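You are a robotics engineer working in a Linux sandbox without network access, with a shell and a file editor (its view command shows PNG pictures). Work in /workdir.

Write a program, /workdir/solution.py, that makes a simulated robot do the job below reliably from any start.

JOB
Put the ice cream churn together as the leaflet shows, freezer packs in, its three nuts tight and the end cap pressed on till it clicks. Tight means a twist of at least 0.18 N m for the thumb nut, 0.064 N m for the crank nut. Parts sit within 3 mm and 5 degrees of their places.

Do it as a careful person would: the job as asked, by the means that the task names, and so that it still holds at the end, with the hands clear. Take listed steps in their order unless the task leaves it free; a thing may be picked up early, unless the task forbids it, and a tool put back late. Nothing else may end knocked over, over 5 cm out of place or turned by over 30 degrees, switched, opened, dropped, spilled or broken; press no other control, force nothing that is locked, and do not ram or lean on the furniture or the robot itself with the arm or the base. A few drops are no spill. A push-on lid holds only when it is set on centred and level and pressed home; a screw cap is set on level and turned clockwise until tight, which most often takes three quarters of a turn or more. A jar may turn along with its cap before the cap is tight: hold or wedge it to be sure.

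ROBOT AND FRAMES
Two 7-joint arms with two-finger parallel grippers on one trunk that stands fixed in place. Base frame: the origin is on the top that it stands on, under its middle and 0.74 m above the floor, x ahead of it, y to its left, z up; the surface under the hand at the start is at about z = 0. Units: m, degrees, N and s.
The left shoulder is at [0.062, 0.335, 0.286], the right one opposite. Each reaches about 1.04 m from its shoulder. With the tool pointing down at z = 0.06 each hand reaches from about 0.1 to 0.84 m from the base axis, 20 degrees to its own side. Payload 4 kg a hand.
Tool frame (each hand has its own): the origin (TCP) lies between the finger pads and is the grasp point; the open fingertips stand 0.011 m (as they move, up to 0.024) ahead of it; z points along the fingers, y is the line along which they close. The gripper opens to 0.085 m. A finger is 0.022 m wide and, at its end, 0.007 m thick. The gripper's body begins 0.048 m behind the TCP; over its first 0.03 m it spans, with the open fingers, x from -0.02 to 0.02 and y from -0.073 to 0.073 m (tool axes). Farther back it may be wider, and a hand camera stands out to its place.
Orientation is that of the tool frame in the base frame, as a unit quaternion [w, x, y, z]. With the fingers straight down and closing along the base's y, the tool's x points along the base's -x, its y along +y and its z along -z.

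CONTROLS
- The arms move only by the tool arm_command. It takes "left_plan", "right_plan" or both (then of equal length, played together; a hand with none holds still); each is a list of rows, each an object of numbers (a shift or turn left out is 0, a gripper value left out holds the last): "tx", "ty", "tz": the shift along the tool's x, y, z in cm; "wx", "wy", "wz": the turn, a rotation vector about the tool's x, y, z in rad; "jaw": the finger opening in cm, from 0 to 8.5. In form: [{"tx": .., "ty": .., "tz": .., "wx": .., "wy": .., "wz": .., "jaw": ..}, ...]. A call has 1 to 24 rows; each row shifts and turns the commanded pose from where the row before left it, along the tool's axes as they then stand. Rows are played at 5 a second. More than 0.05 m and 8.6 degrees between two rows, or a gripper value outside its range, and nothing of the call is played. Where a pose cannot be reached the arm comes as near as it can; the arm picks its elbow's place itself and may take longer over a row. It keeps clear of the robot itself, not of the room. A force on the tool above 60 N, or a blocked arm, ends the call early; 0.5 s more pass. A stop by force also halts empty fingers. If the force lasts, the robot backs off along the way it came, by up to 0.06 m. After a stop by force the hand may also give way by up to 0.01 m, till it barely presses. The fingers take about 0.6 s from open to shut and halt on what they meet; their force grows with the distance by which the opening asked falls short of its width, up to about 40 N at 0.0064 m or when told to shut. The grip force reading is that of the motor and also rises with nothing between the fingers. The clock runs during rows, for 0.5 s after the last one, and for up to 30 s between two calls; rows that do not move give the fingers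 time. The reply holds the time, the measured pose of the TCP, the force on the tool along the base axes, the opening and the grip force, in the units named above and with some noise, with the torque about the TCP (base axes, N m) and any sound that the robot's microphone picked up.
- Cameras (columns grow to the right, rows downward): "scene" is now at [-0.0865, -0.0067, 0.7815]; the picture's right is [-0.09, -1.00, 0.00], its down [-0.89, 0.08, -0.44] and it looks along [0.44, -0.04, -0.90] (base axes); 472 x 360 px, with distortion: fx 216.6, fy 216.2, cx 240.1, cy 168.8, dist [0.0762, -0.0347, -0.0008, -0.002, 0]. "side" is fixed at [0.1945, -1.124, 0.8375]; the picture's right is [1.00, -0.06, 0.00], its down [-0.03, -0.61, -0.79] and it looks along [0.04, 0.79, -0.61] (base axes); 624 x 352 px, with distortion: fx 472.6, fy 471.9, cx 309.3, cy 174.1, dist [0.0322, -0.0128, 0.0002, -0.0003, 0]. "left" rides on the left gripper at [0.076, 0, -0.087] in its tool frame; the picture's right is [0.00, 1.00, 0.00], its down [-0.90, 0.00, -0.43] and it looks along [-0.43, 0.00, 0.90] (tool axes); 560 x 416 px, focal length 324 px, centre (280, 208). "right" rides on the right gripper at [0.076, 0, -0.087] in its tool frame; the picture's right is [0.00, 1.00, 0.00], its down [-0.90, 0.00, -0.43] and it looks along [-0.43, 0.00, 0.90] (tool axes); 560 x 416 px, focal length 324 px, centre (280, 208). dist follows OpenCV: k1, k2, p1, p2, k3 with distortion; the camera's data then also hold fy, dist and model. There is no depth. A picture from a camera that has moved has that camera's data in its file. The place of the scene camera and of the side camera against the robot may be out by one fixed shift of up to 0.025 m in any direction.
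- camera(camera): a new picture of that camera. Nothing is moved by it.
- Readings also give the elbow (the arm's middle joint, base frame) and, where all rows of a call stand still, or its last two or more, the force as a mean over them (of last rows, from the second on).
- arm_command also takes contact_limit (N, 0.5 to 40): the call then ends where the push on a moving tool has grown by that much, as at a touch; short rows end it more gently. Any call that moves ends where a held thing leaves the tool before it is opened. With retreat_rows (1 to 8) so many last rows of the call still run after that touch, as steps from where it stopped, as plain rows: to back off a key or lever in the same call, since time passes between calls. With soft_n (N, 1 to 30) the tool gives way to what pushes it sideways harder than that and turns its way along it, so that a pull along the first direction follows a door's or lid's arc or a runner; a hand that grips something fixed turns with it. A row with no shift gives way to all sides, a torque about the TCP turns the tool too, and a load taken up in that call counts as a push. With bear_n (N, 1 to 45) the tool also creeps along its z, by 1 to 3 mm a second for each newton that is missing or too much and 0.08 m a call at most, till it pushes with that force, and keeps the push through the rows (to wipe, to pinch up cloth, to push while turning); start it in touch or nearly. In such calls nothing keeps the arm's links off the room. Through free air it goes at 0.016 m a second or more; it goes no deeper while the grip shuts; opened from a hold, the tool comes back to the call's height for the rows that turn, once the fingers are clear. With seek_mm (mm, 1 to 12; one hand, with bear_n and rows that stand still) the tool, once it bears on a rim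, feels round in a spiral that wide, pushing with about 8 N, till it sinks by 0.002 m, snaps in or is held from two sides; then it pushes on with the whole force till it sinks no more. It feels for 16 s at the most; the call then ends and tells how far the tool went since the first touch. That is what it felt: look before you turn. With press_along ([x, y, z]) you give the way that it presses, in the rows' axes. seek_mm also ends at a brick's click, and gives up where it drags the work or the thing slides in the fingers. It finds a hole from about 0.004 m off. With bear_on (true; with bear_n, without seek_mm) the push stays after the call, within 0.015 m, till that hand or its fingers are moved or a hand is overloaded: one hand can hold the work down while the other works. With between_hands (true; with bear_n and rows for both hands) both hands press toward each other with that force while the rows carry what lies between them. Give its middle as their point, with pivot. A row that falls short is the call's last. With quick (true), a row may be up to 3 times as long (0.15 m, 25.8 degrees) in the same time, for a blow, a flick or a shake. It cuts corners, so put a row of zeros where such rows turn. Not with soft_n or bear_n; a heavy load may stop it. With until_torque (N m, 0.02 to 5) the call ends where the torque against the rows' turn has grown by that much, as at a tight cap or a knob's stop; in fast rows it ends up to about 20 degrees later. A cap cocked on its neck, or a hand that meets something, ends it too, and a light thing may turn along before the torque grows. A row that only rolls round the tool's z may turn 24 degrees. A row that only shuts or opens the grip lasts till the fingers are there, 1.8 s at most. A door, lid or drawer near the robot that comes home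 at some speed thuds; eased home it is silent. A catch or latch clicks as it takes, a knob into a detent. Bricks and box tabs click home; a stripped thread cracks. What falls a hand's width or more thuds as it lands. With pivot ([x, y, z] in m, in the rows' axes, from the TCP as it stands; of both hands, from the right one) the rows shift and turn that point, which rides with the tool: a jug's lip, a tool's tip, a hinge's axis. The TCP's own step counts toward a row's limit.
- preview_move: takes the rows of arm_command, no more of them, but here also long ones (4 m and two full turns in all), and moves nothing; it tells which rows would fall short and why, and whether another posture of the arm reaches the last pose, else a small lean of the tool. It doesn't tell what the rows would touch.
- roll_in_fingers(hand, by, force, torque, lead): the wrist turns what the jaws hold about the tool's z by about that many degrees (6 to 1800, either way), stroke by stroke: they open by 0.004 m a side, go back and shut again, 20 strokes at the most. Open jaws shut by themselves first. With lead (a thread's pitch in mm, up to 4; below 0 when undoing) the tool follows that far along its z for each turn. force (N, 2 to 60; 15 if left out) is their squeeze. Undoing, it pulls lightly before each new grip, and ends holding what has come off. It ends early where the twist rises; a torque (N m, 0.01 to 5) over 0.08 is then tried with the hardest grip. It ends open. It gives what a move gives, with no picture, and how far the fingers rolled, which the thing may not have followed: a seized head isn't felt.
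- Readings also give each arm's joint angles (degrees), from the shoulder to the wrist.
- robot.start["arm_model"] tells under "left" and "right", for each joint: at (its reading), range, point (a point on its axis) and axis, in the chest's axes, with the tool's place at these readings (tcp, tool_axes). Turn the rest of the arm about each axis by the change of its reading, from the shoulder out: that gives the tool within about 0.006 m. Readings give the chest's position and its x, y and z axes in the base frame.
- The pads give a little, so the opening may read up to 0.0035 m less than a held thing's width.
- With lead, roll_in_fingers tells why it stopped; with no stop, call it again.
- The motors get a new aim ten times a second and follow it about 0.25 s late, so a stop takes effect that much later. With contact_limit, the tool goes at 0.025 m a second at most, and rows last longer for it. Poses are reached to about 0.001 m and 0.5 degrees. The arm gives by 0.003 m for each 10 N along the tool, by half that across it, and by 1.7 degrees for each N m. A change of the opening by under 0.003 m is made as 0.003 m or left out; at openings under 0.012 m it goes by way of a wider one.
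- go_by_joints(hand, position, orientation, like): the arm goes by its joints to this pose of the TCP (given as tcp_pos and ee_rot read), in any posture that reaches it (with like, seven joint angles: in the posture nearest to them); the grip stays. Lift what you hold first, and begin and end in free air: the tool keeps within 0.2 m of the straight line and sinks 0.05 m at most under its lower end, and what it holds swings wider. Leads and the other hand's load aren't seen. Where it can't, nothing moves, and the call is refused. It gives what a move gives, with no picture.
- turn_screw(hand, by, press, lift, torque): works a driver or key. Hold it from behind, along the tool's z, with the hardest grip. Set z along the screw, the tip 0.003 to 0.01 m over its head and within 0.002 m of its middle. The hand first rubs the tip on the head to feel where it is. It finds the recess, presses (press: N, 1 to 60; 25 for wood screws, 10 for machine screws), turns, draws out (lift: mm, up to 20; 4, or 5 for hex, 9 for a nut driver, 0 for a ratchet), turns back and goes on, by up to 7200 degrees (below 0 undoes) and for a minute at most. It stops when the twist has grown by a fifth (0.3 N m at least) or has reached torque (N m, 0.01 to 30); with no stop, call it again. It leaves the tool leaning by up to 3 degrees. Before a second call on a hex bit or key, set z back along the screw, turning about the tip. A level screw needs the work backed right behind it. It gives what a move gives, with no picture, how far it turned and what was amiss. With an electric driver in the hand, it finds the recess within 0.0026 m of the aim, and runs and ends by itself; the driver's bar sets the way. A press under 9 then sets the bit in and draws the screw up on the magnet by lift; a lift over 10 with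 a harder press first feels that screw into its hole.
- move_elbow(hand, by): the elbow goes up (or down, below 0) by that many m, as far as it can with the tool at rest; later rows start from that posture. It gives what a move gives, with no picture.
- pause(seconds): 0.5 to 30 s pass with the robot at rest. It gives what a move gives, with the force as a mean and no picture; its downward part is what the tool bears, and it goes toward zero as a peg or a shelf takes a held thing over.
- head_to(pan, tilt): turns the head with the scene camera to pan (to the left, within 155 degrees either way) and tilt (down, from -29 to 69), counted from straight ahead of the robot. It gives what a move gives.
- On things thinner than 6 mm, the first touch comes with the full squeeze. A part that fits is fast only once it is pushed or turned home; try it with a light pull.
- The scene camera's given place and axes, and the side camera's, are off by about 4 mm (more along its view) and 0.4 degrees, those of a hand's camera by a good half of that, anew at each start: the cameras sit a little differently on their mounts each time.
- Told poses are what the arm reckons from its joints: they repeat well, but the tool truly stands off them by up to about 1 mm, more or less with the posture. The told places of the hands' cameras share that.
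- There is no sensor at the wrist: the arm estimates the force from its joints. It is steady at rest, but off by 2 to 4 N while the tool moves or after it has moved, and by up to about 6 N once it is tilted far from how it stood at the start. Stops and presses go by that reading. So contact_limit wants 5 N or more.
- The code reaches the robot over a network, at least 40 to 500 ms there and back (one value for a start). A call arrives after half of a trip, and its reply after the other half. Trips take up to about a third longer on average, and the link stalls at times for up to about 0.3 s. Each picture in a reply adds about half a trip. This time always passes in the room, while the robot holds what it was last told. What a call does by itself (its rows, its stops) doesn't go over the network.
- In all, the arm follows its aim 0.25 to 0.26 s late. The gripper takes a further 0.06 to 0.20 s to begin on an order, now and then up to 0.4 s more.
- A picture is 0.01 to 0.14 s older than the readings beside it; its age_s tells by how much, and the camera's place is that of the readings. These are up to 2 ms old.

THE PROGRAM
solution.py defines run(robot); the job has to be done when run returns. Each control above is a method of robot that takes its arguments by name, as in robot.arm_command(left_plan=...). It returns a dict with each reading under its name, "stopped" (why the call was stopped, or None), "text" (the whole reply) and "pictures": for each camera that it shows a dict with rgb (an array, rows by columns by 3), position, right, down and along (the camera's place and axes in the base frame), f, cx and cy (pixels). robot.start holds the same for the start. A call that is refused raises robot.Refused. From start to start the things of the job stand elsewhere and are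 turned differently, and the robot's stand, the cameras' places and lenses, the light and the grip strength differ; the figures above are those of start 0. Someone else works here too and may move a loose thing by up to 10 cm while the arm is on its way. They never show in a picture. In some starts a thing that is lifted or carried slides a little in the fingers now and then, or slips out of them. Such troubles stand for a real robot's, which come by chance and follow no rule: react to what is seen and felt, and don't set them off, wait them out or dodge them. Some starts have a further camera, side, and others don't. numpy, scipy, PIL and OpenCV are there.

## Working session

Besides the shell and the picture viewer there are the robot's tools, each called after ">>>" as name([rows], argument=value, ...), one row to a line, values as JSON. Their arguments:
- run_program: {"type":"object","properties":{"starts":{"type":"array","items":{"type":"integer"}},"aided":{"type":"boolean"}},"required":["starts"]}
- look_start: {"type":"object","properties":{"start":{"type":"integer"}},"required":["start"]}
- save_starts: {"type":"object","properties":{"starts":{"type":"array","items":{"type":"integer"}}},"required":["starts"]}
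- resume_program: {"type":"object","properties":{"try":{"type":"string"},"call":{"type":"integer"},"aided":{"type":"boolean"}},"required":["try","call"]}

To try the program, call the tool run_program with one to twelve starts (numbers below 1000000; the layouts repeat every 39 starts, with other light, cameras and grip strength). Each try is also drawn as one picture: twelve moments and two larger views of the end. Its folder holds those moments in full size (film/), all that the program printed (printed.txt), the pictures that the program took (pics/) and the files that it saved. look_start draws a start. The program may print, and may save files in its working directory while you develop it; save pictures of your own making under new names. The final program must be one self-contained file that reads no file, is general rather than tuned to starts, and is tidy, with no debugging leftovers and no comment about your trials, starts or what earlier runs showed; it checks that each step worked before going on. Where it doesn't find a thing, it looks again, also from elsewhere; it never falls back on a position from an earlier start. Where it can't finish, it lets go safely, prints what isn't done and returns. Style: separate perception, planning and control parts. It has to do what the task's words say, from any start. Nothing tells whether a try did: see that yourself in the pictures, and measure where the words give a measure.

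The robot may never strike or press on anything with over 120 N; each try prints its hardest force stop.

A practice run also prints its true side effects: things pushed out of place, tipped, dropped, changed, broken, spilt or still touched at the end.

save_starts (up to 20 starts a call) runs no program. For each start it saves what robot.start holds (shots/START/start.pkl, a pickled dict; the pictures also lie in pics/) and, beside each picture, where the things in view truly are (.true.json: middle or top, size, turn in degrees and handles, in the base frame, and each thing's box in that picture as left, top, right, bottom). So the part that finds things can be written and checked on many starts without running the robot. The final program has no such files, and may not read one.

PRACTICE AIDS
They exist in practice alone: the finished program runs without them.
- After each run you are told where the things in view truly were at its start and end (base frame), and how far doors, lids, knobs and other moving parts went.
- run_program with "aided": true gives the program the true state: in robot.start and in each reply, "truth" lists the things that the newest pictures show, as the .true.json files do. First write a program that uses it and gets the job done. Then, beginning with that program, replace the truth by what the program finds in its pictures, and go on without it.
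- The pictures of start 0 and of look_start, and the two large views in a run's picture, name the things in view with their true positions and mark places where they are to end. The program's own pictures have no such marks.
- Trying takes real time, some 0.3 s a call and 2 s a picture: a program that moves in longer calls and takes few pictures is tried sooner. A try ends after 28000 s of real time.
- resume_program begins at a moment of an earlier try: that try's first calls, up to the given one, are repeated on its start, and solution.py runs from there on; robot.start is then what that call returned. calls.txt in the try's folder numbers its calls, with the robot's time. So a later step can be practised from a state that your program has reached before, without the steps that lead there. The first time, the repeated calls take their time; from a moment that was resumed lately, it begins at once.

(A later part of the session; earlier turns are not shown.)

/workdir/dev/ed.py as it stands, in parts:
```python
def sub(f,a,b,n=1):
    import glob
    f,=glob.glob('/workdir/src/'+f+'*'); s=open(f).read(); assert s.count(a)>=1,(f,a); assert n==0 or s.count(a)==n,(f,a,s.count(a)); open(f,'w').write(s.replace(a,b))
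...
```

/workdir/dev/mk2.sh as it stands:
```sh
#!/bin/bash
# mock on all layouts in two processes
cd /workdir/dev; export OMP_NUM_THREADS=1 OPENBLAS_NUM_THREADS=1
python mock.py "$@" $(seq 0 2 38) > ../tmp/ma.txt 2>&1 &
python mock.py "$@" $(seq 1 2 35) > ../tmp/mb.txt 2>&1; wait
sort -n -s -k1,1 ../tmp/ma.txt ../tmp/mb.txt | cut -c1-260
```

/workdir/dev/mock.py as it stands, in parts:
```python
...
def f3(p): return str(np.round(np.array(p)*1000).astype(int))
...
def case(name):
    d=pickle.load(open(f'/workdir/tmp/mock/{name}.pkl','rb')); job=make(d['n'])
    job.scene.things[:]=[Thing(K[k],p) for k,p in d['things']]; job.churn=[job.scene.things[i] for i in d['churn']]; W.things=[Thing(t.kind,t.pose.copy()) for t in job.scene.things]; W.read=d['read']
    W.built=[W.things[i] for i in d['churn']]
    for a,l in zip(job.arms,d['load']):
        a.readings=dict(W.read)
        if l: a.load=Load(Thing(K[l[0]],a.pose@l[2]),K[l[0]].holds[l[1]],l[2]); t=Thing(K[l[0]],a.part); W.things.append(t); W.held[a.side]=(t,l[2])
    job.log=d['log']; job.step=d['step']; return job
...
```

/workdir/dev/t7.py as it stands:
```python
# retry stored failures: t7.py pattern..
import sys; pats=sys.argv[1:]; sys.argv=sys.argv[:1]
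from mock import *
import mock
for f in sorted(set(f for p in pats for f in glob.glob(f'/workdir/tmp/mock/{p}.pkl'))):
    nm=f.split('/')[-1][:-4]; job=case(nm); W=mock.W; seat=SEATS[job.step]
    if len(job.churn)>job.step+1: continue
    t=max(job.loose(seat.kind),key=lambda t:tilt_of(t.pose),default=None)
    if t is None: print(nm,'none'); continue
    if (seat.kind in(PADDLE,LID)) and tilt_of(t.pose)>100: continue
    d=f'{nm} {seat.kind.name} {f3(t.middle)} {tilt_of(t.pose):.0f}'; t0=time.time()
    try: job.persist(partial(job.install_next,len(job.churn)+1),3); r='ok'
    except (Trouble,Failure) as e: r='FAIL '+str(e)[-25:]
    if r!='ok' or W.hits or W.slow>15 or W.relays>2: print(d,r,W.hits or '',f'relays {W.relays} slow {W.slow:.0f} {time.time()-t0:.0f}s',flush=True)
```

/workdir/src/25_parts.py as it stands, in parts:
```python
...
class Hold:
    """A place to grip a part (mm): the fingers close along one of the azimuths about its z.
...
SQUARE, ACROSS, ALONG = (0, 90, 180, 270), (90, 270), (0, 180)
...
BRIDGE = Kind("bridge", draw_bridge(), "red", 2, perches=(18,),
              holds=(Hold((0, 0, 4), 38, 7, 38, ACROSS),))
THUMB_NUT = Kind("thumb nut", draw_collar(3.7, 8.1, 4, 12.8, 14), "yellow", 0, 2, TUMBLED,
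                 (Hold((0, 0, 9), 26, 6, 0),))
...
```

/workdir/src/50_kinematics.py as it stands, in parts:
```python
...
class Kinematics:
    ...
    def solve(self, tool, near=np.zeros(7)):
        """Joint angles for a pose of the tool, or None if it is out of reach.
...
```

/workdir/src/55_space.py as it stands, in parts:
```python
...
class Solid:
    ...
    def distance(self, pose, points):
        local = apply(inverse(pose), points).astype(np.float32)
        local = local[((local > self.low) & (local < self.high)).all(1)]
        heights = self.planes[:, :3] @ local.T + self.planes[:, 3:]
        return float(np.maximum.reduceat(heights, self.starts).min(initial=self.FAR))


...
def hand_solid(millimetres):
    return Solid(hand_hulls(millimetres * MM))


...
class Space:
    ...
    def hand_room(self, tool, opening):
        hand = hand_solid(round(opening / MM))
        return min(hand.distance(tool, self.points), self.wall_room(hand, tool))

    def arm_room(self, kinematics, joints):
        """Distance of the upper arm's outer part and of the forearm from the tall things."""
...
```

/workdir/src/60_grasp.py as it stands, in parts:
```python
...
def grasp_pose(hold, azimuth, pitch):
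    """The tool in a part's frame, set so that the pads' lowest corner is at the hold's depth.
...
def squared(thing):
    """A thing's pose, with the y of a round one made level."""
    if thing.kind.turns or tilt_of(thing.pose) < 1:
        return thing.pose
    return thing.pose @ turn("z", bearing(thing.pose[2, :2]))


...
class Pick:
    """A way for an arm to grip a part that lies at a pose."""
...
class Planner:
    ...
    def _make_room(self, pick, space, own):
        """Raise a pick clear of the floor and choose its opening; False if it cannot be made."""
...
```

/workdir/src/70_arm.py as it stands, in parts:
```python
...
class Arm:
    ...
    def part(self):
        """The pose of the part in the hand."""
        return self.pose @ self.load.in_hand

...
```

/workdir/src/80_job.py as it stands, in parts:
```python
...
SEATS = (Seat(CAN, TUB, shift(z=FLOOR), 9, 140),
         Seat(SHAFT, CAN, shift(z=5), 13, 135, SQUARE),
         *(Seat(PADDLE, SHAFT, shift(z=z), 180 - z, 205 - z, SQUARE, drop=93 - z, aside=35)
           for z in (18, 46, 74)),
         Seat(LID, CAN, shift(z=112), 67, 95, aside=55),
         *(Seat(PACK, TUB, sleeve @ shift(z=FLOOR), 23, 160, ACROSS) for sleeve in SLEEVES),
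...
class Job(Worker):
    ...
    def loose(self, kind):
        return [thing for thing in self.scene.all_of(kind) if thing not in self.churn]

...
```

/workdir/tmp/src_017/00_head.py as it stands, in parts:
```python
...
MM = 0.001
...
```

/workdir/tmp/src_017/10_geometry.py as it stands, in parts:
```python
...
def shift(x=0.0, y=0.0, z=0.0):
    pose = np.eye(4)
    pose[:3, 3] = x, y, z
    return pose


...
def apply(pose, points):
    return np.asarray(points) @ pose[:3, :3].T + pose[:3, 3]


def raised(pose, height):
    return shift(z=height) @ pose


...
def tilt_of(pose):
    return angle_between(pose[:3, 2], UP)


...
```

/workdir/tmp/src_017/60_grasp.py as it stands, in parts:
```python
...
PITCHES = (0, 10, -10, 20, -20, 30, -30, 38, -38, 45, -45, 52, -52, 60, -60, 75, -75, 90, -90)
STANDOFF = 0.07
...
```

```bash
cd /workdir/dev; pgrep -af python | head; cat w3.py t4.py top.py; cat ../src/50_kinematics.py; grep -n "def fingertip" -A60 ../src/20_shapes.py ../src/10_geometry.py ../src/30_fit.py ../src/35_mount.py | head -120
```

```text
from p1 import *
def why(job,t,ymax=.2):
  pl=job.planner; part=squared(t); own=apply(part,t.kind.shape.fine)
  for arm in job.arms:
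    space=pl.space(arm,t.middle,[t])
    for hi,hold in enumerate(t.kind.holds):
      for az,pitch in itertools.product(hold.azimuths,PITCHES):
        tool=part@grasp_pose(hold,az,pitch); slope=180-tilt_of(tool)
        if slope>62 or abs(tool[2,1])>ymax: continue
        qs=[arm.kinematics.solve(p) for p in(tool,tool@shift(z=-STANDOFF),raised(tool,.06))]
        if qs[0] is None: continue
        fl=space.floor_room(hand_solid(round(hold.width)),tool); tool=raised(tool,max(.0012-fl,0))
        print(arm.side,hi,az,pitch,f'slope {slope:.0f}',[int(q is not None) for q in qs],f'arm {space.arm_room(arm.kinematics,qs[0])*1000:.0f} floor {fl*1000:.1f}','hand',[round(space.hand_room(tool@shift(z=-b),(hold.width+8)*MM)*1000) for b in(0,.02,.045,.07)],'own',round(hand_solid(round(hold.width+8)).distance(tool,own)*1000))
if __name__=='__main__':
    job=state('013_start19','06r'); t=job.loose(GRIP)[0]; print(t.pose); why(job,t); print(len(job.planner.picks(t,job.arms,False)))
    job=state('013_start8','04r'); v=tview('013_start8',33); arm=job.arms[1]; teleport(arm,v.tool,0.0276); t=job.loose(BUSHING)[0]; job.scene.things.remove(t)
    arm.load=Load(t,BUSHING.holds[0],inverse(v.tool)@v.load.pose); print(arm.load.in_hand)
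    sp=job.planner.free_spots(Thing(BUSHING,arm.part),[arm],[arm]); print(np.array(sp)[:5]); print(job.planner.spot_for_load(arm))
import sys; names=sys.argv[1:]; sys.argv=sys.argv[:1]
from mock import *
from top import topview
ims=[]
for nm in names:
    job=case(nm); print('==',nm); print(*job.log[:14],sep='\n')
    for a in job.arms: print(a.side,a.pose[:3,3],round(180-tilt_of(a.pose)),a.joints.round(),round(a.opening,3),a.load and a.load.thing.kind.name)
    ims.append(topview(job,520,[h for a in job.arms for h in a.hulls()[1:]]))
sheet(ims,labels=names)
# top view of a scene for planning
from p1 import *
def topview(job,sc=900,extra=()):
    im=np.full((int(.85*sc),int(1.7*sc),3),255,np.uint8)
    P=lambda p:np.c_[(0.85-p[:,1])*sc,(0.75-p[:,0])*sc].astype(np.int32)
    for t in sorted(job.scene.things,key=lambda t:t.kind.loose):
        col=dict(red=(220,0,0),blue=(0,0,255),yellow=(200,180,0),green=(0,160,0),black=(0,0,0),brown=(130,70,0),plywood=(220,200,150)).get(t.kind.colour,(120,120,120))
        for h in hulls_of(*t.body): cv2.polylines(im,[cv2.convexHull(P(h))],True,col,1,cv2.LINE_AA)
    for h in job.scene.clutter+MAST+[a.hulls()[0] for a in job.arms]: cv2.polylines(im,[cv2.convexHull(P(h))],True,(0,150,150),1,cv2.LINE_AA)
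    for h in extra: cv2.polylines(im,[cv2.convexHull(P(h))],True,(255,0,255),1,cv2.LINE_AA)
    return im
if __name__=='__main__':
    S=[int(a) for a in sys.argv[1:]]; sheet([topview(mk(s),520) for s in S],labels=S)


# ======================================================================================
# Planning: postures of the arms
# ======================================================================================

def pointing(heading, pitch=0.0):
    """Tool axes with the camera side toward heading; pitch swings the fingers to that side."""
    return turn("z", heading) @ turn("y", -pitch) @ turn("x", 180)


class Kinematics:
    """An arm whose seven joints turn about z, y, z, y, z, y and z of the link before them."""

    AXES = "zyzyzyz"
    MARGIN = np.array([6, 6, 6, 4, 6, 4, 10])

    def __init__(self, model, chest):
        points = np.r_[np.array(model["point"])[1::2], [model["tcp"]]] + chest
        self.shoulder = points[0]
        self.lengths = np.linalg.norm(np.diff(points, axis=0), axis=1)
        self.low, self.high = np.array(model["range"]).T + [self.MARGIN, -self.MARGIN]
        frame, self.signs = np.eye(4), []
        for name, axis, angle in zip(self.AXES, model["axis"], model["at"]):
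            self.signs.append(np.sign(frame[:3, "xyz".index(name)] @ axis))
            frame = frame @ turn(name, self.signs[-1] * angle)
        self.flange = inverse(frame) @ make_pose(np.array(model["tool_axes"]).T, 0)

    def forward(self, joints):
        """The elbow, the wrist and the tool's pose."""
        frame, points = shift(*self.shoulder), []
        for index, (name, angle) in enumerate(zip(self.AXES, joints * np.array(self.signs))):
            frame = frame @ turn(name, angle)
            if name == "y":
                frame = frame @ shift(z=self.lengths[index // 2])
                points.append(frame[:3, 3])
        return points[0], points[1], frame @ self.flange

    def solve(self, tool, near=np.zeros(7)):
        """Joint angles for a pose of the tool, or None if it is out of reach.

        The elbow is up, and the wrist is turned the way that is nearer to a given posture.
        """
        upper, fore, hand = self.lengths
        reach = tool[:3, 3] - hand * tool[:3, 2] - self.shoulder
        distance = np.linalg.norm(reach)
        if not 0.25 < distance < upper + fore - 0.02 or np.hypot(*reach[:2]) < 0.07:
            return None
        bend = np.arccos((distance ** 2 - upper ** 2 - fore ** 2) / (2 * upper * fore))
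        lean = np.arccos(reach[2] / distance) - np.arctan2(fore * np.sin(bend),
                                                           upper + fore * np.cos(bend))
        swivel, lean, bend = bearing(reach), np.degrees(lean), np.degrees(bend)
        wrist = inverse(turn("z", swivel) @ turn("y", lean + bend)) @ tool @ self.flange.T
        twist = near[4] * self.signs[4]
        twist += wrap(bearing(wrist[:2, 2]) - twist, 180)
        wrist = turn("z", -twist) @ wrist
        nod = bearing(wrist[[2, 0], 2])
        roll = bearing((turn("y", -nod) @ wrist)[:2, 0])
        joints = np.array([swivel, lean, 0, bend, twist, nod, roll]) * self.signs
        fits = (joints > self.low).all() and (joints < self.high).all()
        return joints if fits and abs(swivel) < 130 else None

    def strain(self, joints):
        """A cost that grows near the limits of the joints."""
        margin = np.minimum(joints - self.low, self.high - joints)
        return (np.maximum(1 - margin / [20, 20, 20, 12, 20, 20, 50], 0) ** 2).sum()

    def hulls(self, joints, opening):
        """Convex pieces of the whole arm: base, upper arm, forearm and those of the hand."""
        elbow, wrist, tool = self.forward(joints)
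        chain = [self.shoulder * [1, 1, 0], self.shoulder, elbow, wrist]
        links = [rod(a, b + 0.04 * unit(b - a), LINK_RADIUS, 22) for a, b in zip(chain, chain[1:])]
        return links + [apply(tool, hull) for hull in hand_hulls(opening)]
../src/20_shapes.py:3:def fingertip(opening):
../src/20_shapes.py-4-    """How far the fingertips stand ahead of the TCP."""
../src/20_shapes.py-5-    return np.sqrt(0.0571 ** 2 - (opening / 2 - 0.0056) ** 2) - 0.0328
../src/20_shapes.py-6-
../src/20_shapes.py-7-
../src/20_shapes.py-8-def gripper_blocks(opening):
../src/20_shapes.py-9-    """Convex pieces of a hand: (half width along x, middle in x, outline in y and z), in mm."""
../src/20_shapes.py-10-    a, tip = opening / 2 / MM, fingertip(opening) / MM
../src/20_shapes.py-11-    finger = [(11, 0, [(a, tip - 38), (a + 7.5, tip - 38), (a + 7.5, tip), (a, tip)]),
../src/20_shapes.py-12-              (8, 0, [(a + 7, tip - 38), (a + 14, tip - 38), (a + 13, tip - 7), (a + 7, tip - 5)]),
../src/20_shapes.py-13-              (20, 0, [(5, -84), (19, -84), (a + 15, tip - 46), (a + 12, tip - 36),
../src/20_shapes.py-14-                       (a + 1, tip - 40)]),
../src/20_shapes.py-15-              (14, 0, [(a + 8, tip - 48), (48, -80), (66 + a / 7, -72 - a / 3),
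../src/20_shapes.py-16-                       (a + 31, tip - 40), (a + 14, tip - 34)])]
../src/20_shapes.py-17-    mirrored = [(half, x, [(-y, z) for y, z in outline[::-1]]) for half, x, outline in finger]
../src/20_shapes.py-18-    body = [(20, 0, [(-45, -90), (45, -90), (42, -72), (20, -48), (-20, -48), (-42, -72)])]
../src/20_shapes.py-19-    return finger + mirrored + body
../src/20_shapes.py-20-
../src/20_shapes.py-21-
../src/20_shapes.py-22-@lru_cache(maxsize=None)
../src/20_shapes.py-23-def gripper_shape(half_millimetres):
../src/20_shapes.py-24-    shape = Shape()
../src/20_shapes.py-25-    for half, x, outline in gripper_blocks(half_millimetres * MM / 2):
../src/20_shapes.py-26-        shape.prism(outline, x - half, x + half, turn("z", 90) @ turn("x", 90))
../src/20_shapes.py-27-    return shape.finish(8)
../src/20_shapes.py-28-
../src/20_shapes.py-29-
../src/20_shapes.py-30-def gripper_bodies(view):
../src/20_shapes.py-31-    if view.tool is None:
../src/20_shapes.py-32-        return []
../src/20_shapes.py-33-    return [(gripper_shape(round(2 * view.opening / MM)), view.tool)]
../src/20_shapes.py-34-
../src/20_shapes.py-35-
../src/20_shapes.py-36-def rod(a, b, radius, rings=2):
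../src/20_shapes.py-37-    """Rings of points round a thick line."""
../src/20_shapes.py-38-    ring = np.array([heading_vector(angle) for angle in range(0, 360, 30)]) * radius
../src/20_shapes.py-39-    ring = ring @ swing(UP, unit(b - a))[:3, :3].T
../src/20_shapes.py-40-    return np.concatenate([middle + ring for middle in np.linspace(a, b, rings)])
../src/20_shapes.py-41-
../src/20_shapes.py-42-
../src/20_shapes.py-43-def block(xs, ys, zs):
../src/20_shapes.py-44-    return np.array(list(itertools.product(xs, ys, zs))) * MM
../src/20_shapes.py-45-
../src/20_shapes.py-46-
../src/20_shapes.py-47-def hand_hulls(opening):
../src/20_shapes.py-48-    """Convex pieces of a hand with its camera and wrist, in the tool frame."""
../src/20_shapes.py-49-    housings = [block((30, 100), (-25, 25), (-125, -76)), block((-62, 0), (-25, 25), (-130, -82)),
../src/20_shapes.py-50-                block((0, 88), (-50, 50), (-190, -140)),
../src/20_shapes.py-51-                rod(-0.078 * UP, -0.2 * UP, 0.042), rod(-0.15 * UP, -0.36 * UP, 0.052)]
../src/20_shapes.py-52-    return gripper_shape(round(2 * opening / MM)).hulls + housings
../src/20_shapes.py-53-
../src/20_shapes.py-54-
../src/20_shapes.py-55-MAST = [rod(np.zeros(3), 0.1 * UP, 0.055, 8), block((-110, 0, 85), (-35, 0, 35), (70, 100, 135)),
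../src/20_shapes.py-56-        rod(np.array([-0.02, 0, 0.1]), np.array([-0.1, 0, 0.85]), 0.05, 40)]
../src/20_shapes.py-57-LINK_RADIUS = 0.053
```

```bash
cd /workdir/dev; export OMP_NUM_THREADS=1 OPENBLAS_NUM_THREADS=1; cat > t8.py <<'E'
# why no pick: t8.py case
import sys; names=sys.argv[1:]; sys.argv=sys.argv[:1]
from mock import *
from collections import Counter
def why(job,t,verbose=True):
  pl=job.planner; part=squared(t); own=apply(part,t.kind.shape.fine); C=Counter()
  for arm in job.arms:
    space=pl.space(arm,t.middle,[t])
    for hi,hold in enumerate(t.kind.holds):
      for az,pitch in itertools.product(hold.azimuths,PITCHES):
        tool=part@grasp_pose(hold,az,pitch); slope=180-tilt_of(tool)
        if slope>62 or abs(tool[2,1])>.45: continue
        qs=[arm.kinematics.solve(p) for p in(tool,tool@shift(z=-STANDOFF),raised(tool,.06))]
        if any(q is None for q in qs): C[arm.side,'ik']+=1; continue
        ar=min(space.arm_room(arm.kinematics,q) for q in qs)
        pk=Pick(arm,hold,pitch,part,tool); ok=pl._make_room(pk,space,own)
        C[arm.side,'ok' if ok else 'no']+=1
        if verbose and C[arm.side,'ok']+C[arm.side,'no']<14: print(' ',arm.side,hi,az,pitch,f'slope {slope:.0f} ptp {np.ptp(qs,axis=0).max():.0f} arm {ar*1000:.0f} bite {pk.bite*1000:.1f}','hand',[round(space.hand_room(pk.tool@shift(z=-b),(hold.width+8)*MM)*1000) for b in(0,.02,.045,.07)],'own',round(hand_solid(round(hold.width+8)).distance(pk.tool,own)*1000),ok)
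  print(C)
if __name__=='__main__':
  for nm in names:
    job=case(nm); seat=SEATS[job.step]; t=max(job.loose(seat.kind),key=lambda t:tilt_of(t.pose)); print('==',nm,t.kind.name,f3(t.middle),tilt_of(t.pose)); why(job,t)
E
python t8.py 1_10_10 1_5_9 1_24_9 1_30_9 1_4_9 2>&1 | cut -c1-150 | tail -110; python t4.py 1_10_10 1_5_9 1_24_9 1_30_9 1_4_9 1_4_17 1_13_1 1_5_1 1_33_12 > /dev/null
```

```text
  left 0 15 -38 slope 54 ptp 14 arm 49 bite -4.8 hand [-3, -3, 8, 15] own 1 False
  left 0 15 -45 slope 47 ptp 15 arm 50 bite -4.7 hand [-2, -2, 10, 19] own 2 False
  left 0 15 -52 slope 40 ptp 16 arm 51 bite -4.6 hand [-2, -2, 11, 22] own 3 False
  left 0 15 -60 slope 33 ptp 17 arm 52 bite -4.6 hand [-1, 0, 12, 25] own 2 False
  left 0 165 30 slope 61 ptp 13 arm 50 bite -31.8 hand [8, 21, 25, 30] own 16 False
  left 0 165 38 slope 54 ptp 14 arm 51 bite -13.9 hand [7, 7, 18, 25] own 4 False
  left 0 165 45 slope 47 ptp 15 arm 51 bite 1.9 hand [0, 0, 10, 19] own 2 False
  left 0 165 52 slope 40 ptp 17 arm 51 bite 2.9 hand [0, 2, 12, 23] own 2 False
  left 0 180 30 slope 60 ptp 14 arm 49 bite -26.3 hand [7, 12, 19, 29] own 13 False
  left 0 180 38 slope 52 ptp 14 arm 49 bite -7.7 hand [0, 0, 12, 22] own 5 False
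  left 0 180 45 slope 45 ptp 15 arm 49 bite 0.7 hand [-3, -2, 9, 21] own 4 False
  left 0 180 52 slope 38 ptp 17 arm 50 bite 0.7 hand [-2, -1, 11, 25] own 4 False
  right 0 0 -90 slope 0 ptp 8 arm 1 bite 8.0 hand [-17, -17, -17, -17] own 2 False
  right 0 0 -105 slope 15 ptp 7 arm -18 bite 10.5 hand [-18, -18, -18, -18] own -4 False
  right 0 0 -120 slope 30 ptp 12 arm 6 bite 12.7 hand [-11, -8, -9, -9] own -4 False
  right 0 0 -128 slope 38 ptp 15 arm -21 bite 13.5 hand [-8, -9, -9, -7] own -4 False
  right 0 0 -135 slope 45 ptp 13 arm -45 bite 14.1 hand [-7, -9, -5, -10] own -4 False
  right 0 0 -142 slope 52 ptp 9 arm -45 bite 14.4 hand [-9, -11, -9, -21] own -5 False
  right 0 15 -90 slope 15 ptp 6 arm 51 bite -4.5 hand [7, 6, 8, 14] own 2 False
  right 0 15 -105 slope 21 ptp 9 arm 50 bite 1.0 hand [3, 4, -1, 7] own -4 False
  right 0 15 -120 slope 33 ptp 234 arm 49 bite 12.2 hand [-9, -5, 0, 3] own -4 False
  right 0 165 105 slope 21 ptp 7 arm -47 bite 10.2 hand [-32, -31, -40, -44] own -4 False
  right 0 165 120 slope 33 ptp 7 arm -30 bite 12.2 hand [-41, -38, -35, -34] own -4 False
  right 0 165 128 slope 40 ptp 8 arm -50 bite 13.1 hand [-32, -26, -26, -23] own -4 False
  right 0 165 135 slope 47 ptp 8 arm -51 bite 13.6 hand [-22, -23, -22, -19] own -5 False
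Counter({('left', 'ik'): 148, ('right', 'ik'): 92, ('right', 'no'): 90, ('left', 'no'): 34})
== 1_24_9 freezer pack [205 375  27] 90.0
  left 0 75 -30 slope 61 ptp 14 arm -17 bite 13.9 hand [-10, -5, -14, -23] own 2 False
  left 0 75 -38 slope 54 ptp 13 arm 32 bite 11.8 hand [-8, -5, 3, 13] own 2 False
  left 0 75 -45 slope 47 ptp 13 arm 51 bite 11.9 hand [-7, -4, 3, 13] own 2 False
  left 0 75 -52 slope 40 ptp 13 arm 51 bite 12.0 hand [-5, -3, 4, 13] own 3 False
  left 0 75 -60 slope 33 ptp 14 arm 52 bite 12.0 hand [-5, -2, 7, 16] own 3 False
  left 0 75 -75 slope 21 ptp 16 arm 55 bite 10.2 hand [-3, 1, 13, 21] own 2 False
  left 0 105 -45 slope 47 ptp 13 arm 49 bite 13.6 hand [-23, -21, -17, -12] own 2 False
  left 0 105 -52 slope 40 ptp 13 arm 49 bite 13.1 hand [-27, -25, -19, -7] own 2 False
  left 0 105 -60 slope 33 ptp 14 arm 51 bite 12.2 hand [-26, -18, -13, -6] own 3 False
  left 0 105 -75 slope 21 ptp 16 arm 55 bite 10.2 hand [-19, -15, -10, -9] own 3 False
  left 0 255 30 slope 61 ptp 14 arm -17 bite 13.9 hand [-10, -8, -14, -23] own 2 False
  left 0 255 38 slope 54 ptp 13 arm 32 bite 2.7 hand [-9, -5, 3, 12] own 1 False
  left 0 255 45 slope 47 ptp 13 arm 51 bite 11.9 hand [-7, -4, 3, 13] own 2 False
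  right 0 90 -120 slope 30 ptp 6 arm -44 bite 12.7 hand [-46, -46, -46, -44] own 2 False
  right 0 90 -128 slope 38 ptp 6 arm -44 bite 13.5 hand [-46, -42, -43, -44] own 2 False
  right 0 90 -135 slope 45 ptp 6 arm -49 bite 14.1 hand [-43, -43, -43, -43] own 1 False
  right 0 90 -142 slope 52 ptp 5 arm -50 bite 14.4 hand [-44, -44, -44, -44] own -2 False
  right 0 90 -150 slope 60 ptp 6 arm -50 bite 14.4 hand [-43, -43, -43, -37] own -9 False
  right 0 105 -75 slope 21 ptp 6 arm 52 bite 10.2 hand [-19, -15, -10, -9] own 3 False
  right 0 105 -90 slope 15 ptp 7 arm 51 bite 7.7 hand [-10, -9, -9, -6] own 2 False
  right 0 105 -105 slope 21 ptp 8 arm 12 bite 10.2 hand [0, -5, -10, -14] own -4 False
  right 0 105 -120 slope 33 ptp 7 arm -48 bite 12.2 hand [-45, -47, -47, -47] own -4 False
  right 0 105 -128 slope 40 ptp 7 arm -44 bite 13.1 hand [-41, -45, -47, -47] own -4 False
  right 0 105 -135 slope 47 ptp 6 arm -41 bite 13.6 hand [-38, -38, -38, -38] own -5 False
  right 0 105 -142 slope 54 ptp 6 arm -48 bite 13.9 hand [-48, -48, -48, -48] own -5 False
  right 0 105 -150 slope 61 ptp 6 arm -51 bite 13.9 hand [-38, -38, -38, -38] own -10 False
Counter({('left', 'ik'): 134, ('right', 'ik'): 112, ('right', 'no'): 70, ('left', 'no'): 48})
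== 1_30_9 freezer pack [367 197  34] 90.0
  left 0 75 -105 slope 21 ptp 246 arm 58 bite 10.2 hand [-3, 12, 30, 30] own -4 False
  left 0 90 -90 slope 0 ptp 12 arm 55 bite 8.0 hand [-4, 14, 30, 30] own 3 False
  left 0 90 -105 slope 15 ptp 46 arm 57 bite 10.5 hand [-4, 9, 30, 30] own 3 False
  left 0 105 -45 slope 47 ptp 17 arm -38 bite 13.6 hand [-38, -38, -38, -38] own 2 False
  left 0 105 -52 slope 40 ptp 14 arm -5 bite 13.1 hand [-4, -3, -3, -3] own 2 False
  left 0 105 -60 slope 33 ptp 12 arm 40 bite 12.2 hand [-4, 10, 21, 28] own 3 False
  left 0 105 -75 slope 21 ptp 12 arm 50 bite 10.2 hand [-4, 8, 28, 30] own 3 False
  left 0 105 -90 slope 15 ptp 12 arm 53 bite 7.7 hand [-4, 7, 27, 30] own 2 False
  left 0 105 -105 slope 21 ptp 16 arm 55 bite 10.2 hand [-4, 5, 23, 30] own -4 False
  left 0 105 -120 slope 33 ptp 206 arm 54 bite 12.2 hand [-4, 2, 20, 28] own -4 False
  left 0 255 45 slope 47 ptp 14 arm -5 bite 13.6 hand [-13, -11, -9, -25] own 3 False
  left 0 255 52 slope 40 ptp 12 arm 31 bite 13.1 hand [-8, -8, -4, 0] own 3 False
  left 0 255 60 slope 33 ptp 12 arm 49 bite 12.2 hand [0, 4, 7, 13] own 3 False
  right 0 75 -105 slope 21 ptp 10 arm 51 bite 10.2 hand [-3, 12, 30, 30] own -4 False
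  right 0 75 -120 slope 33 ptp 8 arm 51 bite 12.2 hand [-4, 8, 30, 30] own -4 False
  right 0 75 -128 slope 40 ptp 7 arm 12 bite 13.1 hand [-4, 6, 9, 2] own -4 False
  right 0 75 -135 slope 47 ptp 6 arm -11 bite 13.6 hand [-3, 4, -9, -18] own -4 False
  right 0 75 -142 slope 54 ptp 6 arm -26 bite 13.9 hand [-9, -6, -18, -29] own -5 False
  right 0 75 -150 slope 61 ptp 7 arm -23 bite 13.9 hand [-13, -12, -20, -23] own -9 False
  right 0 90 -90 slope 0 ptp 8 arm 49 bite 8.0 hand [-4, 14, 30, 30] own 3 False
  right 0 90 -105 slope 15 ptp 7 arm 49 bite 10.5 hand [-4, 9, 30, 30] own 3 False
  right 0 90 -120 slope 30 ptp 7 arm 50 bite 12.7 hand [-4, 5, 28, 30] own 2 False
  right 0 90 -128 slope 38 ptp 7 arm 50 bite 13.5 hand [-3, 3, 25, 30] own 2 False
  right 0 90 -135 slope 45 ptp 7 arm 44 bite 14.1 hand [-3, 2, 23, 26] own 1 False
  right 0 90 -142 slope 52 ptp 7 arm 34 bite 14.4 hand [-8, 0, 7, 19] own -2 False
  right 0 90 -150 slope 60 ptp 7 arm 19 bite -1.7 hand [-8, -2, 1, 11] own 1 False
Counter({('left', 'ik'): 119, ('right', 'no'): 105, ('right', 'ik'): 77, ('left', 'no'): 63})
== 1_4_9 freezer pack [211  51  13] 88.02582631507876
  left 0 0 -30 slope 58 ptp 10 arm -0 bite 14.2 hand [-13, -5, -1, -10] own 2 False
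  left 0 0 -38 slope 50 ptp 10 arm 46 bite 5.4 hand [-6, -1, 6, 21] own 3 False
  left 0 0 -45 slope 43 ptp 10 arm 49 bite 5.4 hand [-6, -2, 8, 16] own 2 False
  left 0 0 -52 slope 36 ptp 11 arm 50 bite 5.4 hand [-6, -6, 6, 7] own 2 False
  left 0 0 -60 slope 28 ptp 11 arm 51 bite 5.4 hand [-13, -7, -3, -3] own 2 False
  left 0 0 -75 slope 13 ptp 13 arm 55 bite 5.4 hand [-22, -21, -16, -8] own 2 False
  left 0 0 -90 slope 3 ptp 14 arm 55 bite 6.1 hand [-14, -11, -10, -11] own 2 False
  left 0 0 -105 slope 17 ptp 14 arm 55 bite 11.0 hand [-14, -11, -10, -11] own -4 False
  left 0 0 -120 slope 32 ptp 13 arm 11 bite 12.5 hand [-11, -11, -12, -13] own -4 False
  left 0 0 -128 slope 40 ptp 12 arm -25 bite 13.9 hand [-21, -24, -18, -20] own -4 False
  left 0 0 -135 slope 47 ptp 11 arm -49 bite 14.4 hand [-25, -25, -31, -31] own -4 False
  left 0 0 -142 slope 54 ptp 10 arm -47 bite 14.6 hand [-40, -37, -35, -35] own -5 False
  left 0 0 -150 slope 62 ptp 9 arm -48 bite 14.5 hand [-47, -47, -44, -39] own -7 False
  right 0 0 -45 slope 43 ptp 15 arm 51 bite 5.4 hand [-6, -2, 8, 16] own 2 False
  right 0 0 -52 slope 36 ptp 12 arm 50 bite 5.4 hand [-6, -6, 6, 7] own 2 False
  right 0 0 -60 slope 28 ptp 11 arm 49 bite 5.4 hand [-13, -7, -3, -3] own 2 False
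  right 0 0 -75 slope 13 ptp 11 arm 50 bite 5.4 hand [-22, -21, -16, -8] own 2 False
  right 0 0 -90 slope 3 ptp 11 arm 52 bite 6.1 hand [-14, -11, -10, -11] own 2 False
  right 0 0 -105 slope 17 ptp 26 arm 54 bite 11.0 hand [-14, -11, -10, -11] own -4 False
  right 0 15 -105 slope 24 ptp 54 arm 53 bite 7.1 hand [-28, -18, -13, -10] own -4 False
  right 0 165 52 slope 38 ptp 16 arm 50 bite 0.2 hand [-3, 0, 4, 7] own 2 False
  right 0 165 60 slope 31 ptp 12 arm 49 bite 0.3 hand [-7, -8, -4, 6] own 2 False
  right 0 165 75 slope 19 ptp 11 arm 49 bite 0.4 hand [-10, -10, -11, 0] own 2 False
  right 0 165 90 slope 14 ptp 10 arm 51 bite 1.1 hand [-8, -4, 3, 7] own 2 False
  right 0 165 105 slope 22 ptp 9 arm 52 bite 6.4 hand [-11, -9, 1, 10] own -4 False
  right 0 165 120 slope 34 ptp 15 arm -20 bite 12.8 hand [-10, -6, -14, -22] own -4 False
Counter({('left', 'no'): 141, ('right', 'no'): 118, ('right', 'ik'): 60, ('left', 'ik'): 37})
```

View /workdir/tmp/m.png

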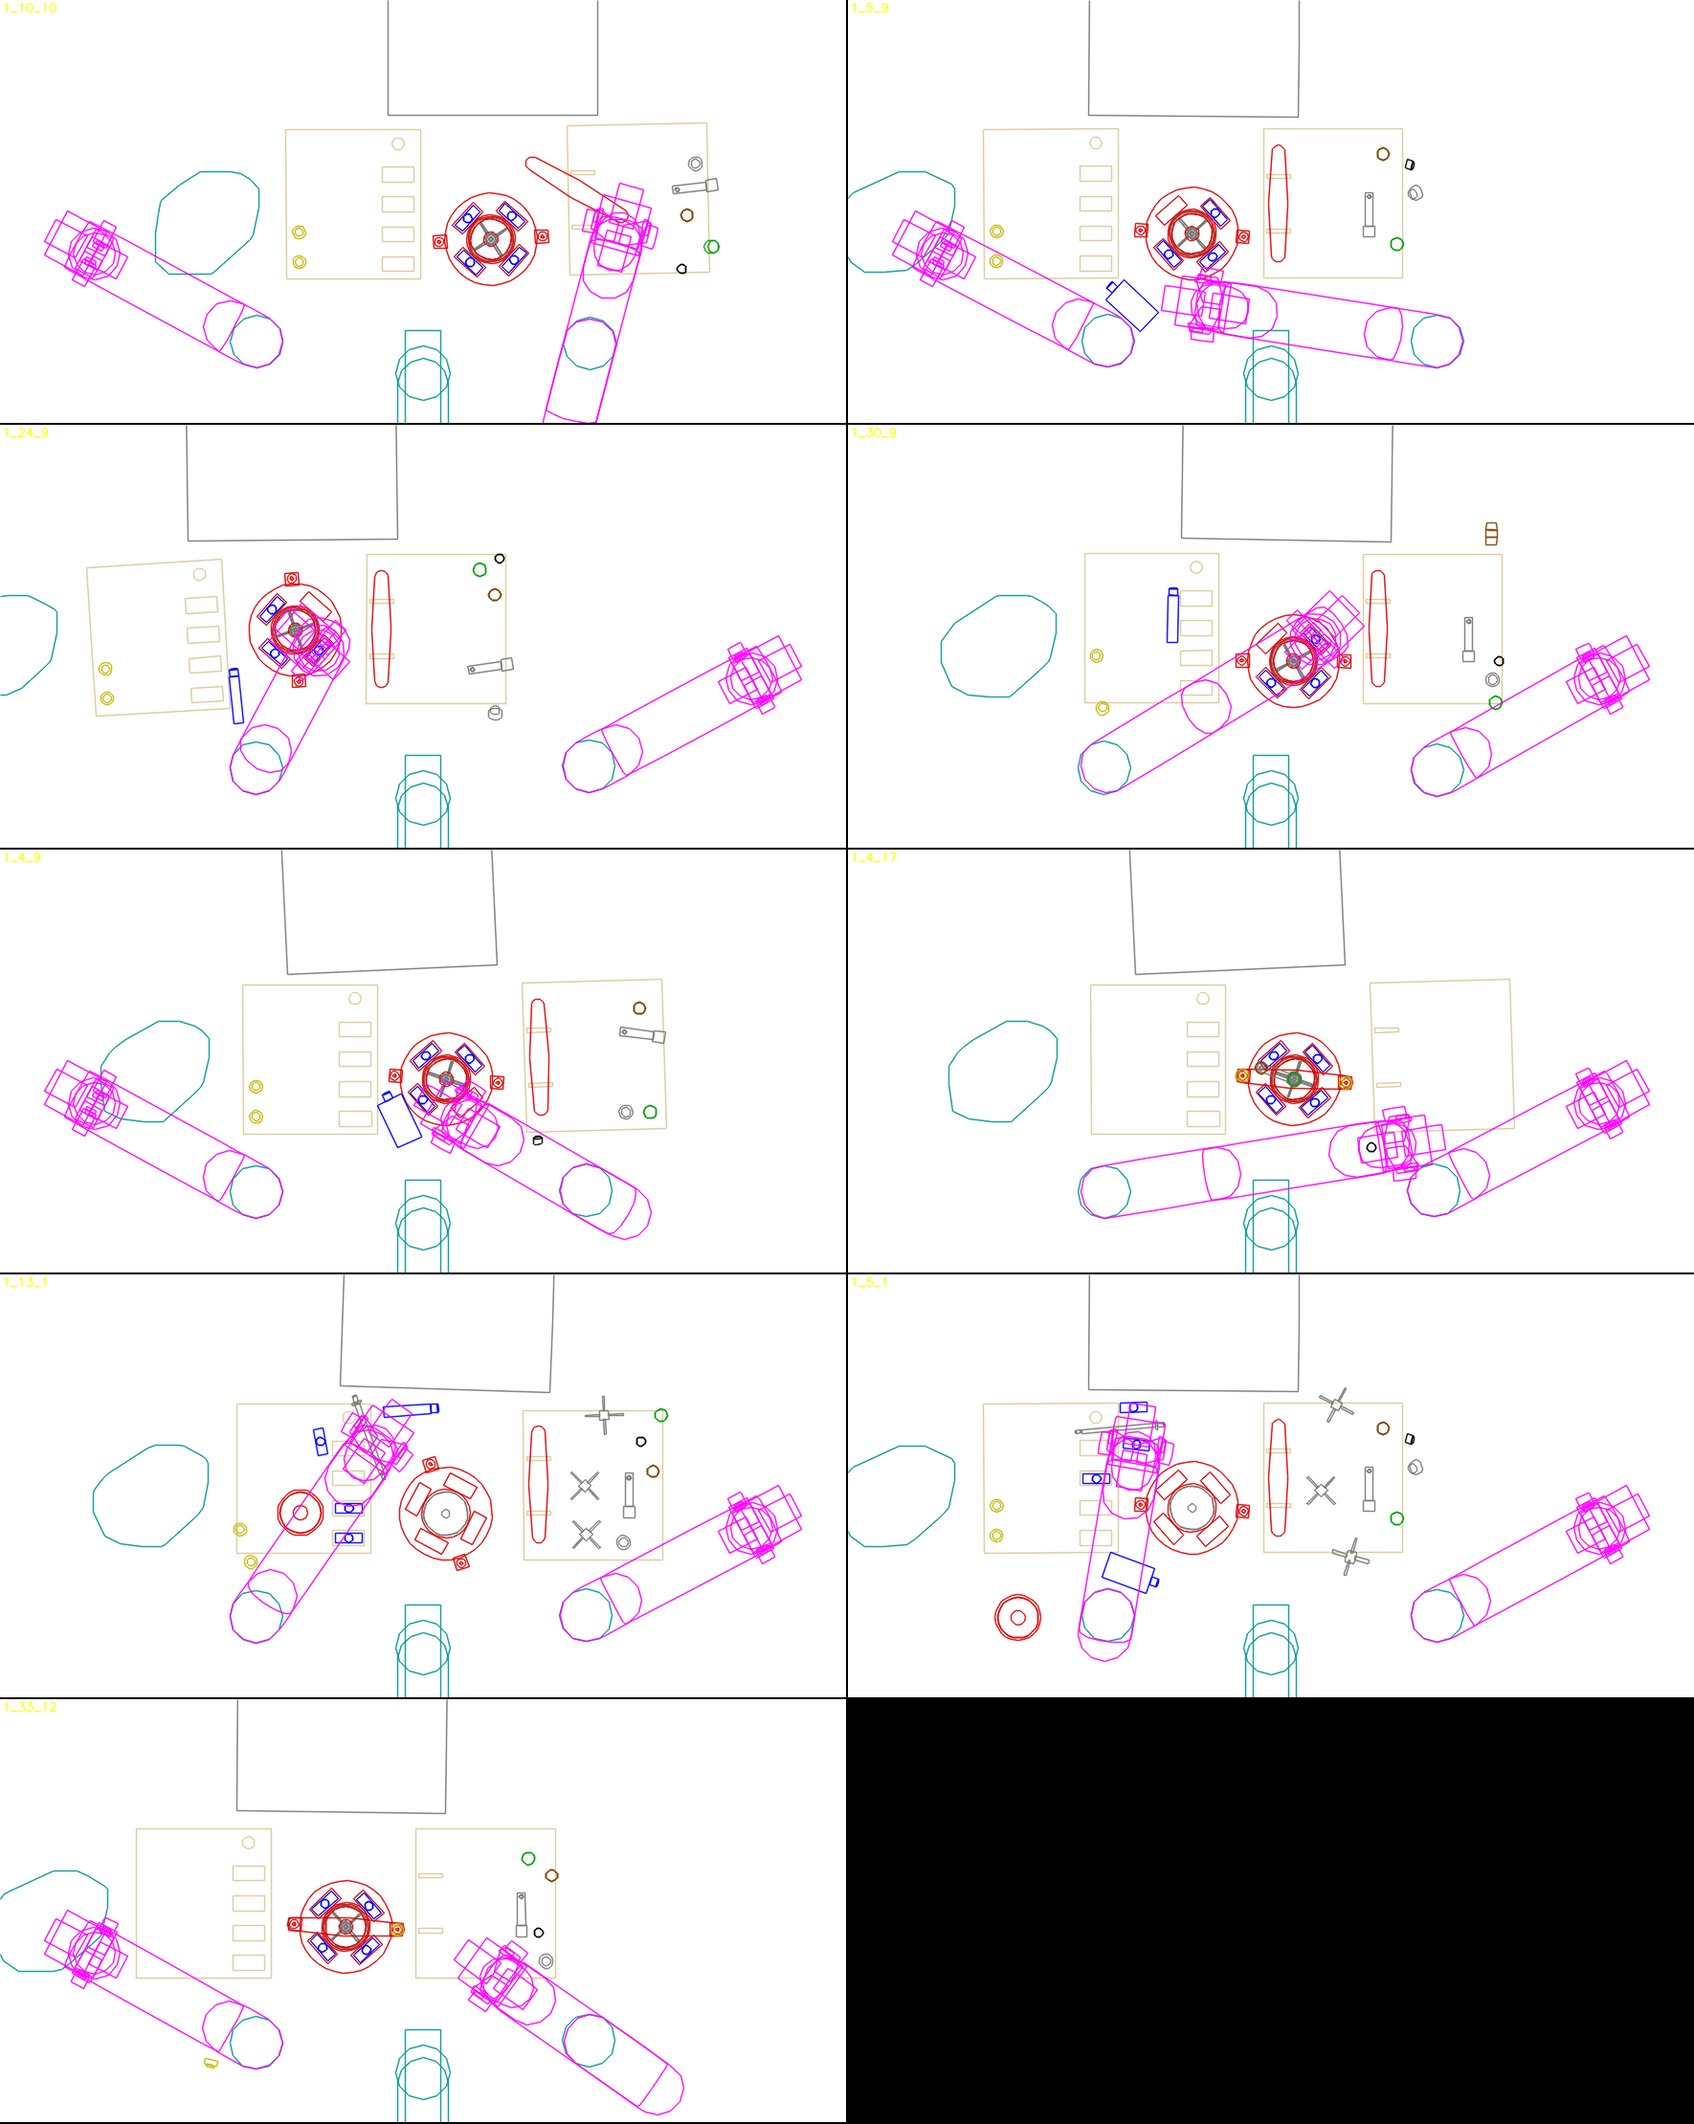

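```bash
cd /workdir/dev; export OMP_NUM_THREADS=1 OPENBLAS_NUM_THREADS=1; python t8.py 1_10_10 1_34_10 1_1_10 2>&1 | cut -c1-150 | tail -40; timeout 560 python mock.py -v -kfreezerpack 5 2>&1 | grep -A14 'freezer' | cut -c1-200 | tail -30
```

```text
  left 0 90 38 slope 38 ptp 6 arm -15 bite 7.0 hand [-2, 0, -9, -21] own 4 False
  left 0 90 45 slope 45 ptp 6 arm -46 bite 7.0 hand [-14, -23, -35, -43] own 4 False
  left 0 90 52 slope 52 ptp 6 arm -40 bite 7.0 hand [-32, -42, -43, -43] own 4 False
  left 0 90 60 slope 60 ptp 6 arm -43 bite 7.0 hand [-42, -42, -42, -42] own -2 False
  left 0 270 0 slope 0 ptp 8 arm 50 bite 2.8 hand [-2, 12, 30, 30] own 4 False
  left 0 270 10 slope 10 ptp 10 arm 53 bite 2.8 hand [-2, 11, 30, 30] own 4 False
  left 0 270 -10 slope 10 ptp 7 arm 50 bite 2.8 hand [-3, 15, 30, 30] own 4 False
  left 0 270 -20 slope 20 ptp 7 arm 51 bite 2.8 hand [-2, 18, 30, 30] own 4 False
  right 0 90 0 slope 0 ptp 14 arm 56 bite 2.8 hand [-2, 12, 30, 30] own 4 False
  right 0 90 10 slope 10 ptp 80 arm 57 bite 7.0 hand [-3, 11, 30, 30] own 4 False
  right 0 90 -10 slope 10 ptp 13 arm 54 bite 2.8 hand [-2, 11, 30, 30] own 4 False
  right 0 90 -20 slope 20 ptp 12 arm 52 bite 2.8 hand [-1, 9, 30, 30] own 4 False
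  right 0 90 -30 slope 30 ptp 12 arm 50 bite 2.8 hand [-1, 7, 18, 18] own 4 False
  right 0 90 -38 slope 38 ptp 12 arm 21 bite 2.8 hand [-1, 0, -3, -6] own 4 False
  right 0 90 -45 slope 45 ptp 13 arm -16 bite 7.0 hand [-21, -22, -23, -24] own 4 False
  right 0 90 -52 slope 52 ptp 16 arm -47 bite 7.0 hand [-44, -45, -45, -45] own 0 False
Counter({('right', 'ik'): 22, ('left', 'no'): 18, ('left', 'ik'): 12, ('right', 'no'): 8})
== 1_1_10 bridge [360 -82  12] 0.0
  left 0 90 0 slope 0 ptp 9 arm 50 bite 2.8 hand [-1, 12, 30, 30] own 4 False
  left 0 90 10 slope 10 ptp 9 arm 51 bite 2.8 hand [1, 14, 19, 19] own 4 False
  left 0 90 -10 slope 10 ptp 10 arm 49 bite 2.8 hand [0, 11, 30, 30] own 4 False
  left 0 90 20 slope 20 ptp 12 arm 52 bite 2.8 hand [-6, -7, -7, -3] own 4 False
  left 0 90 -20 slope 20 ptp 12 arm 49 bite 2.8 hand [0, 9, 30, 30] own 4 False
  left 0 90 30 slope 30 ptp 17 arm 51 bite 2.8 hand [-16, -23, -23, -14] own 4 False
  left 0 90 -30 slope 30 ptp 19 arm 52 bite 2.8 hand [0, 7, 26, 30] own 4 False
  left 0 90 38 slope 38 ptp 12 arm 50 bite 2.8 hand [-32, -32, -32, -19] own 4 False
  right 0 90 0 slope 0 ptp 12 arm 54 bite 2.8 hand [-1, 12, 30, 30] own 4 False
  right 0 90 10 slope 10 ptp 12 arm 54 bite 2.8 hand [1, 14, 19, 19] own 4 False
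  right 0 90 -10 slope 10 ptp 12 arm 53 bite 2.8 hand [0, 11, 30, 30] own 4 False
  right 0 90 20 slope 20 ptp 11 arm 52 bite 2.8 hand [-6, -7, -7, -3] own 4 False
  right 0 90 -20 slope 20 ptp 11 arm 52 bite 2.8 hand [0, 9, 30, 30] own 4 False
  right 0 90 30 slope 30 ptp 10 arm 50 bite 2.8 hand [-16, -23, -23, -14] own 4 False
  right 0 90 -30 slope 30 ptp 10 arm 52 bite 2.8 hand [0, 7, 26, 30] own 4 False
  right 0 90 38 slope 38 ptp 9 arm 50 bite 2.8 hand [-32, -32, -32, -19] own 4 False
  right 0 90 -38 slope 38 ptp 9 arm 51 bite 2.8 hand [0, 6, 23, 30] own 4 False
  right 0 90 45 slope 45 ptp 9 arm 50 bite 2.8 hand [-38, -38, -31, -19] own 4 False
  right 0 90 -45 slope 45 ptp 9 arm 50 bite 2.8 hand [0, 5, 20, 30] own 4 False
  right 0 90 52 slope 52 ptp 9 arm 50 bite 2.8 hand [-39, -38, -26, -20] own 4 False
  right 0 90 -52 slope 52 ptp 8 arm 49 bite -6.6 hand [5, 10, 19, 19] own 4 False
Counter({('right', 'no'): 30, ('left', 'ik'): 22, ('left', 'no'): 8})
== freezer pack
    plan left [339 351  63] tilt 0 pitch -10 hold 0 cost 3.8 final 6.2s
    plan left [339 351  63] tilt 0 pitch -10 hold 0 cost 3.1 final 1.1s
== freezer pack
    plan left [408 270  55] tilt 0 pitch 0 hold 0 cost 1.7 final 2.5s
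    plan left [408 270  55] tilt 0 pitch 0 hold 0 cost 1.7 final 1.4s
== freezer pack
    plan left [483 276  55] tilt 0 pitch 0 hold 0 cost 1.7 final 1.1s
    plan left [483 276  55] tilt 0 pitch 0 hold 0 cost 1.4 final 1.1s
== freezer pack
    plan right [147 279  10] tilt 90 pitch 75 hold 2 cost 19.0 to [ 530 -328   10] tilt 90 3.0s
    plan right [147 279  10] tilt 90 pitch 75 hold 2 cost 18.1 to [ 570 -432   10] tilt 90 2.8s
    plan right [ 550 -380   10] tilt 90 pitch 60 hold 4 cost 10.5 to [ 550 -380   -1] tilt 0 1.8s
    plan right [ 550 -380   10] tilt 90 pitch 60 hold 4 cost 10.4 to [ 550 -380   -1] tilt 0 1.8s
    plan right [ 550 -380   55] tilt 0 pitch 0 hold 0 cost 2.6 final 1.3s
    plan right [ 550 -380   55] tilt 0 pitch 0 hold 0 cost 1.6 final 1.0s
== bridge
== thumb nut
== thumb nut
== bushing
== crank
== crank grip
== crank nut
== end cap
```

```bash
cd /workdir/dev; export OMP_NUM_THREADS=1 OPENBLAS_NUM_THREADS=1; cat ed.py; python - <<'E'
from ed import *
sub('25','''holds=(Hold((0, 0, 4), 38, 7, 38, ACROSS),))''','''holds=(Hold((0, 0, 4), 38, 7, 38, ACROSS),
                     *(Hold((x, 0, 4), 24, 7, None, ACROSS) for x in (38, -38))))''')
E
python t7.py '1_*_10' 2>&1 | grep -v '^ ' | cut -c1-200; timeout 560 ./mk2.sh 2>&1 | tail -30
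```

```text
def sub(f,a,b,n=1):
    import glob
    f,=glob.glob('/workdir/src/'+f+'*'); s=open(f).read(); assert s.count(a)>=1,(f,a); assert n==0 or s.count(a)==n,(f,a,s.count(a)); open(f,'w').write(s.replace(a,b))
def between(f,a,b,new):
    """replace from the start of a up to (not including) b"""
    import glob
    f,=glob.glob('/workdir/src/'+f+'*'); s=open(f).read(); assert s.count(a)==1,(f,a,s.count(a)); i=s.index(a); j=s.index(b,i+1) if b else len(s); open(f,'w').write(s[:i]+new+s[j:])
Still running in the background as job /tmp/bash_jobs.1000/1aa35cb64545 (pid 8112).
```

```bash
sleep 100; cat /tmp/bash_jobs.1000/1aa35cb64545/stdout | tail; pgrep -af mock; cat /workdir/tmp/ma.txt /workdir/tmp/mb.txt | cut -c1-200
```

```text
def sub(f,a,b,n=1):
    import glob
    f,=glob.glob('/workdir/src/'+f+'*'); s=open(f).read(); assert s.count(a)>=1,(f,a); assert n==0 or s.count(a)==n,(f,a,s.count(a)); open(f,'w').write(s.replace(a,b))
def between(f,a,b,new):
    """replace from the start of a up to (not including) b"""
    import glob
    f,=glob.glob('/workdir/src/'+f+'*'); s=open(f).read(); assert s.count(a)==1,(f,a,s.count(a)); i=s.index(a); j=s.index(b,i+1) if b else len(s); open(f,'w').write(s[:i]+new+s[j:])
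11 freezer pack ok [] [] [] relays 1 slow 15
```

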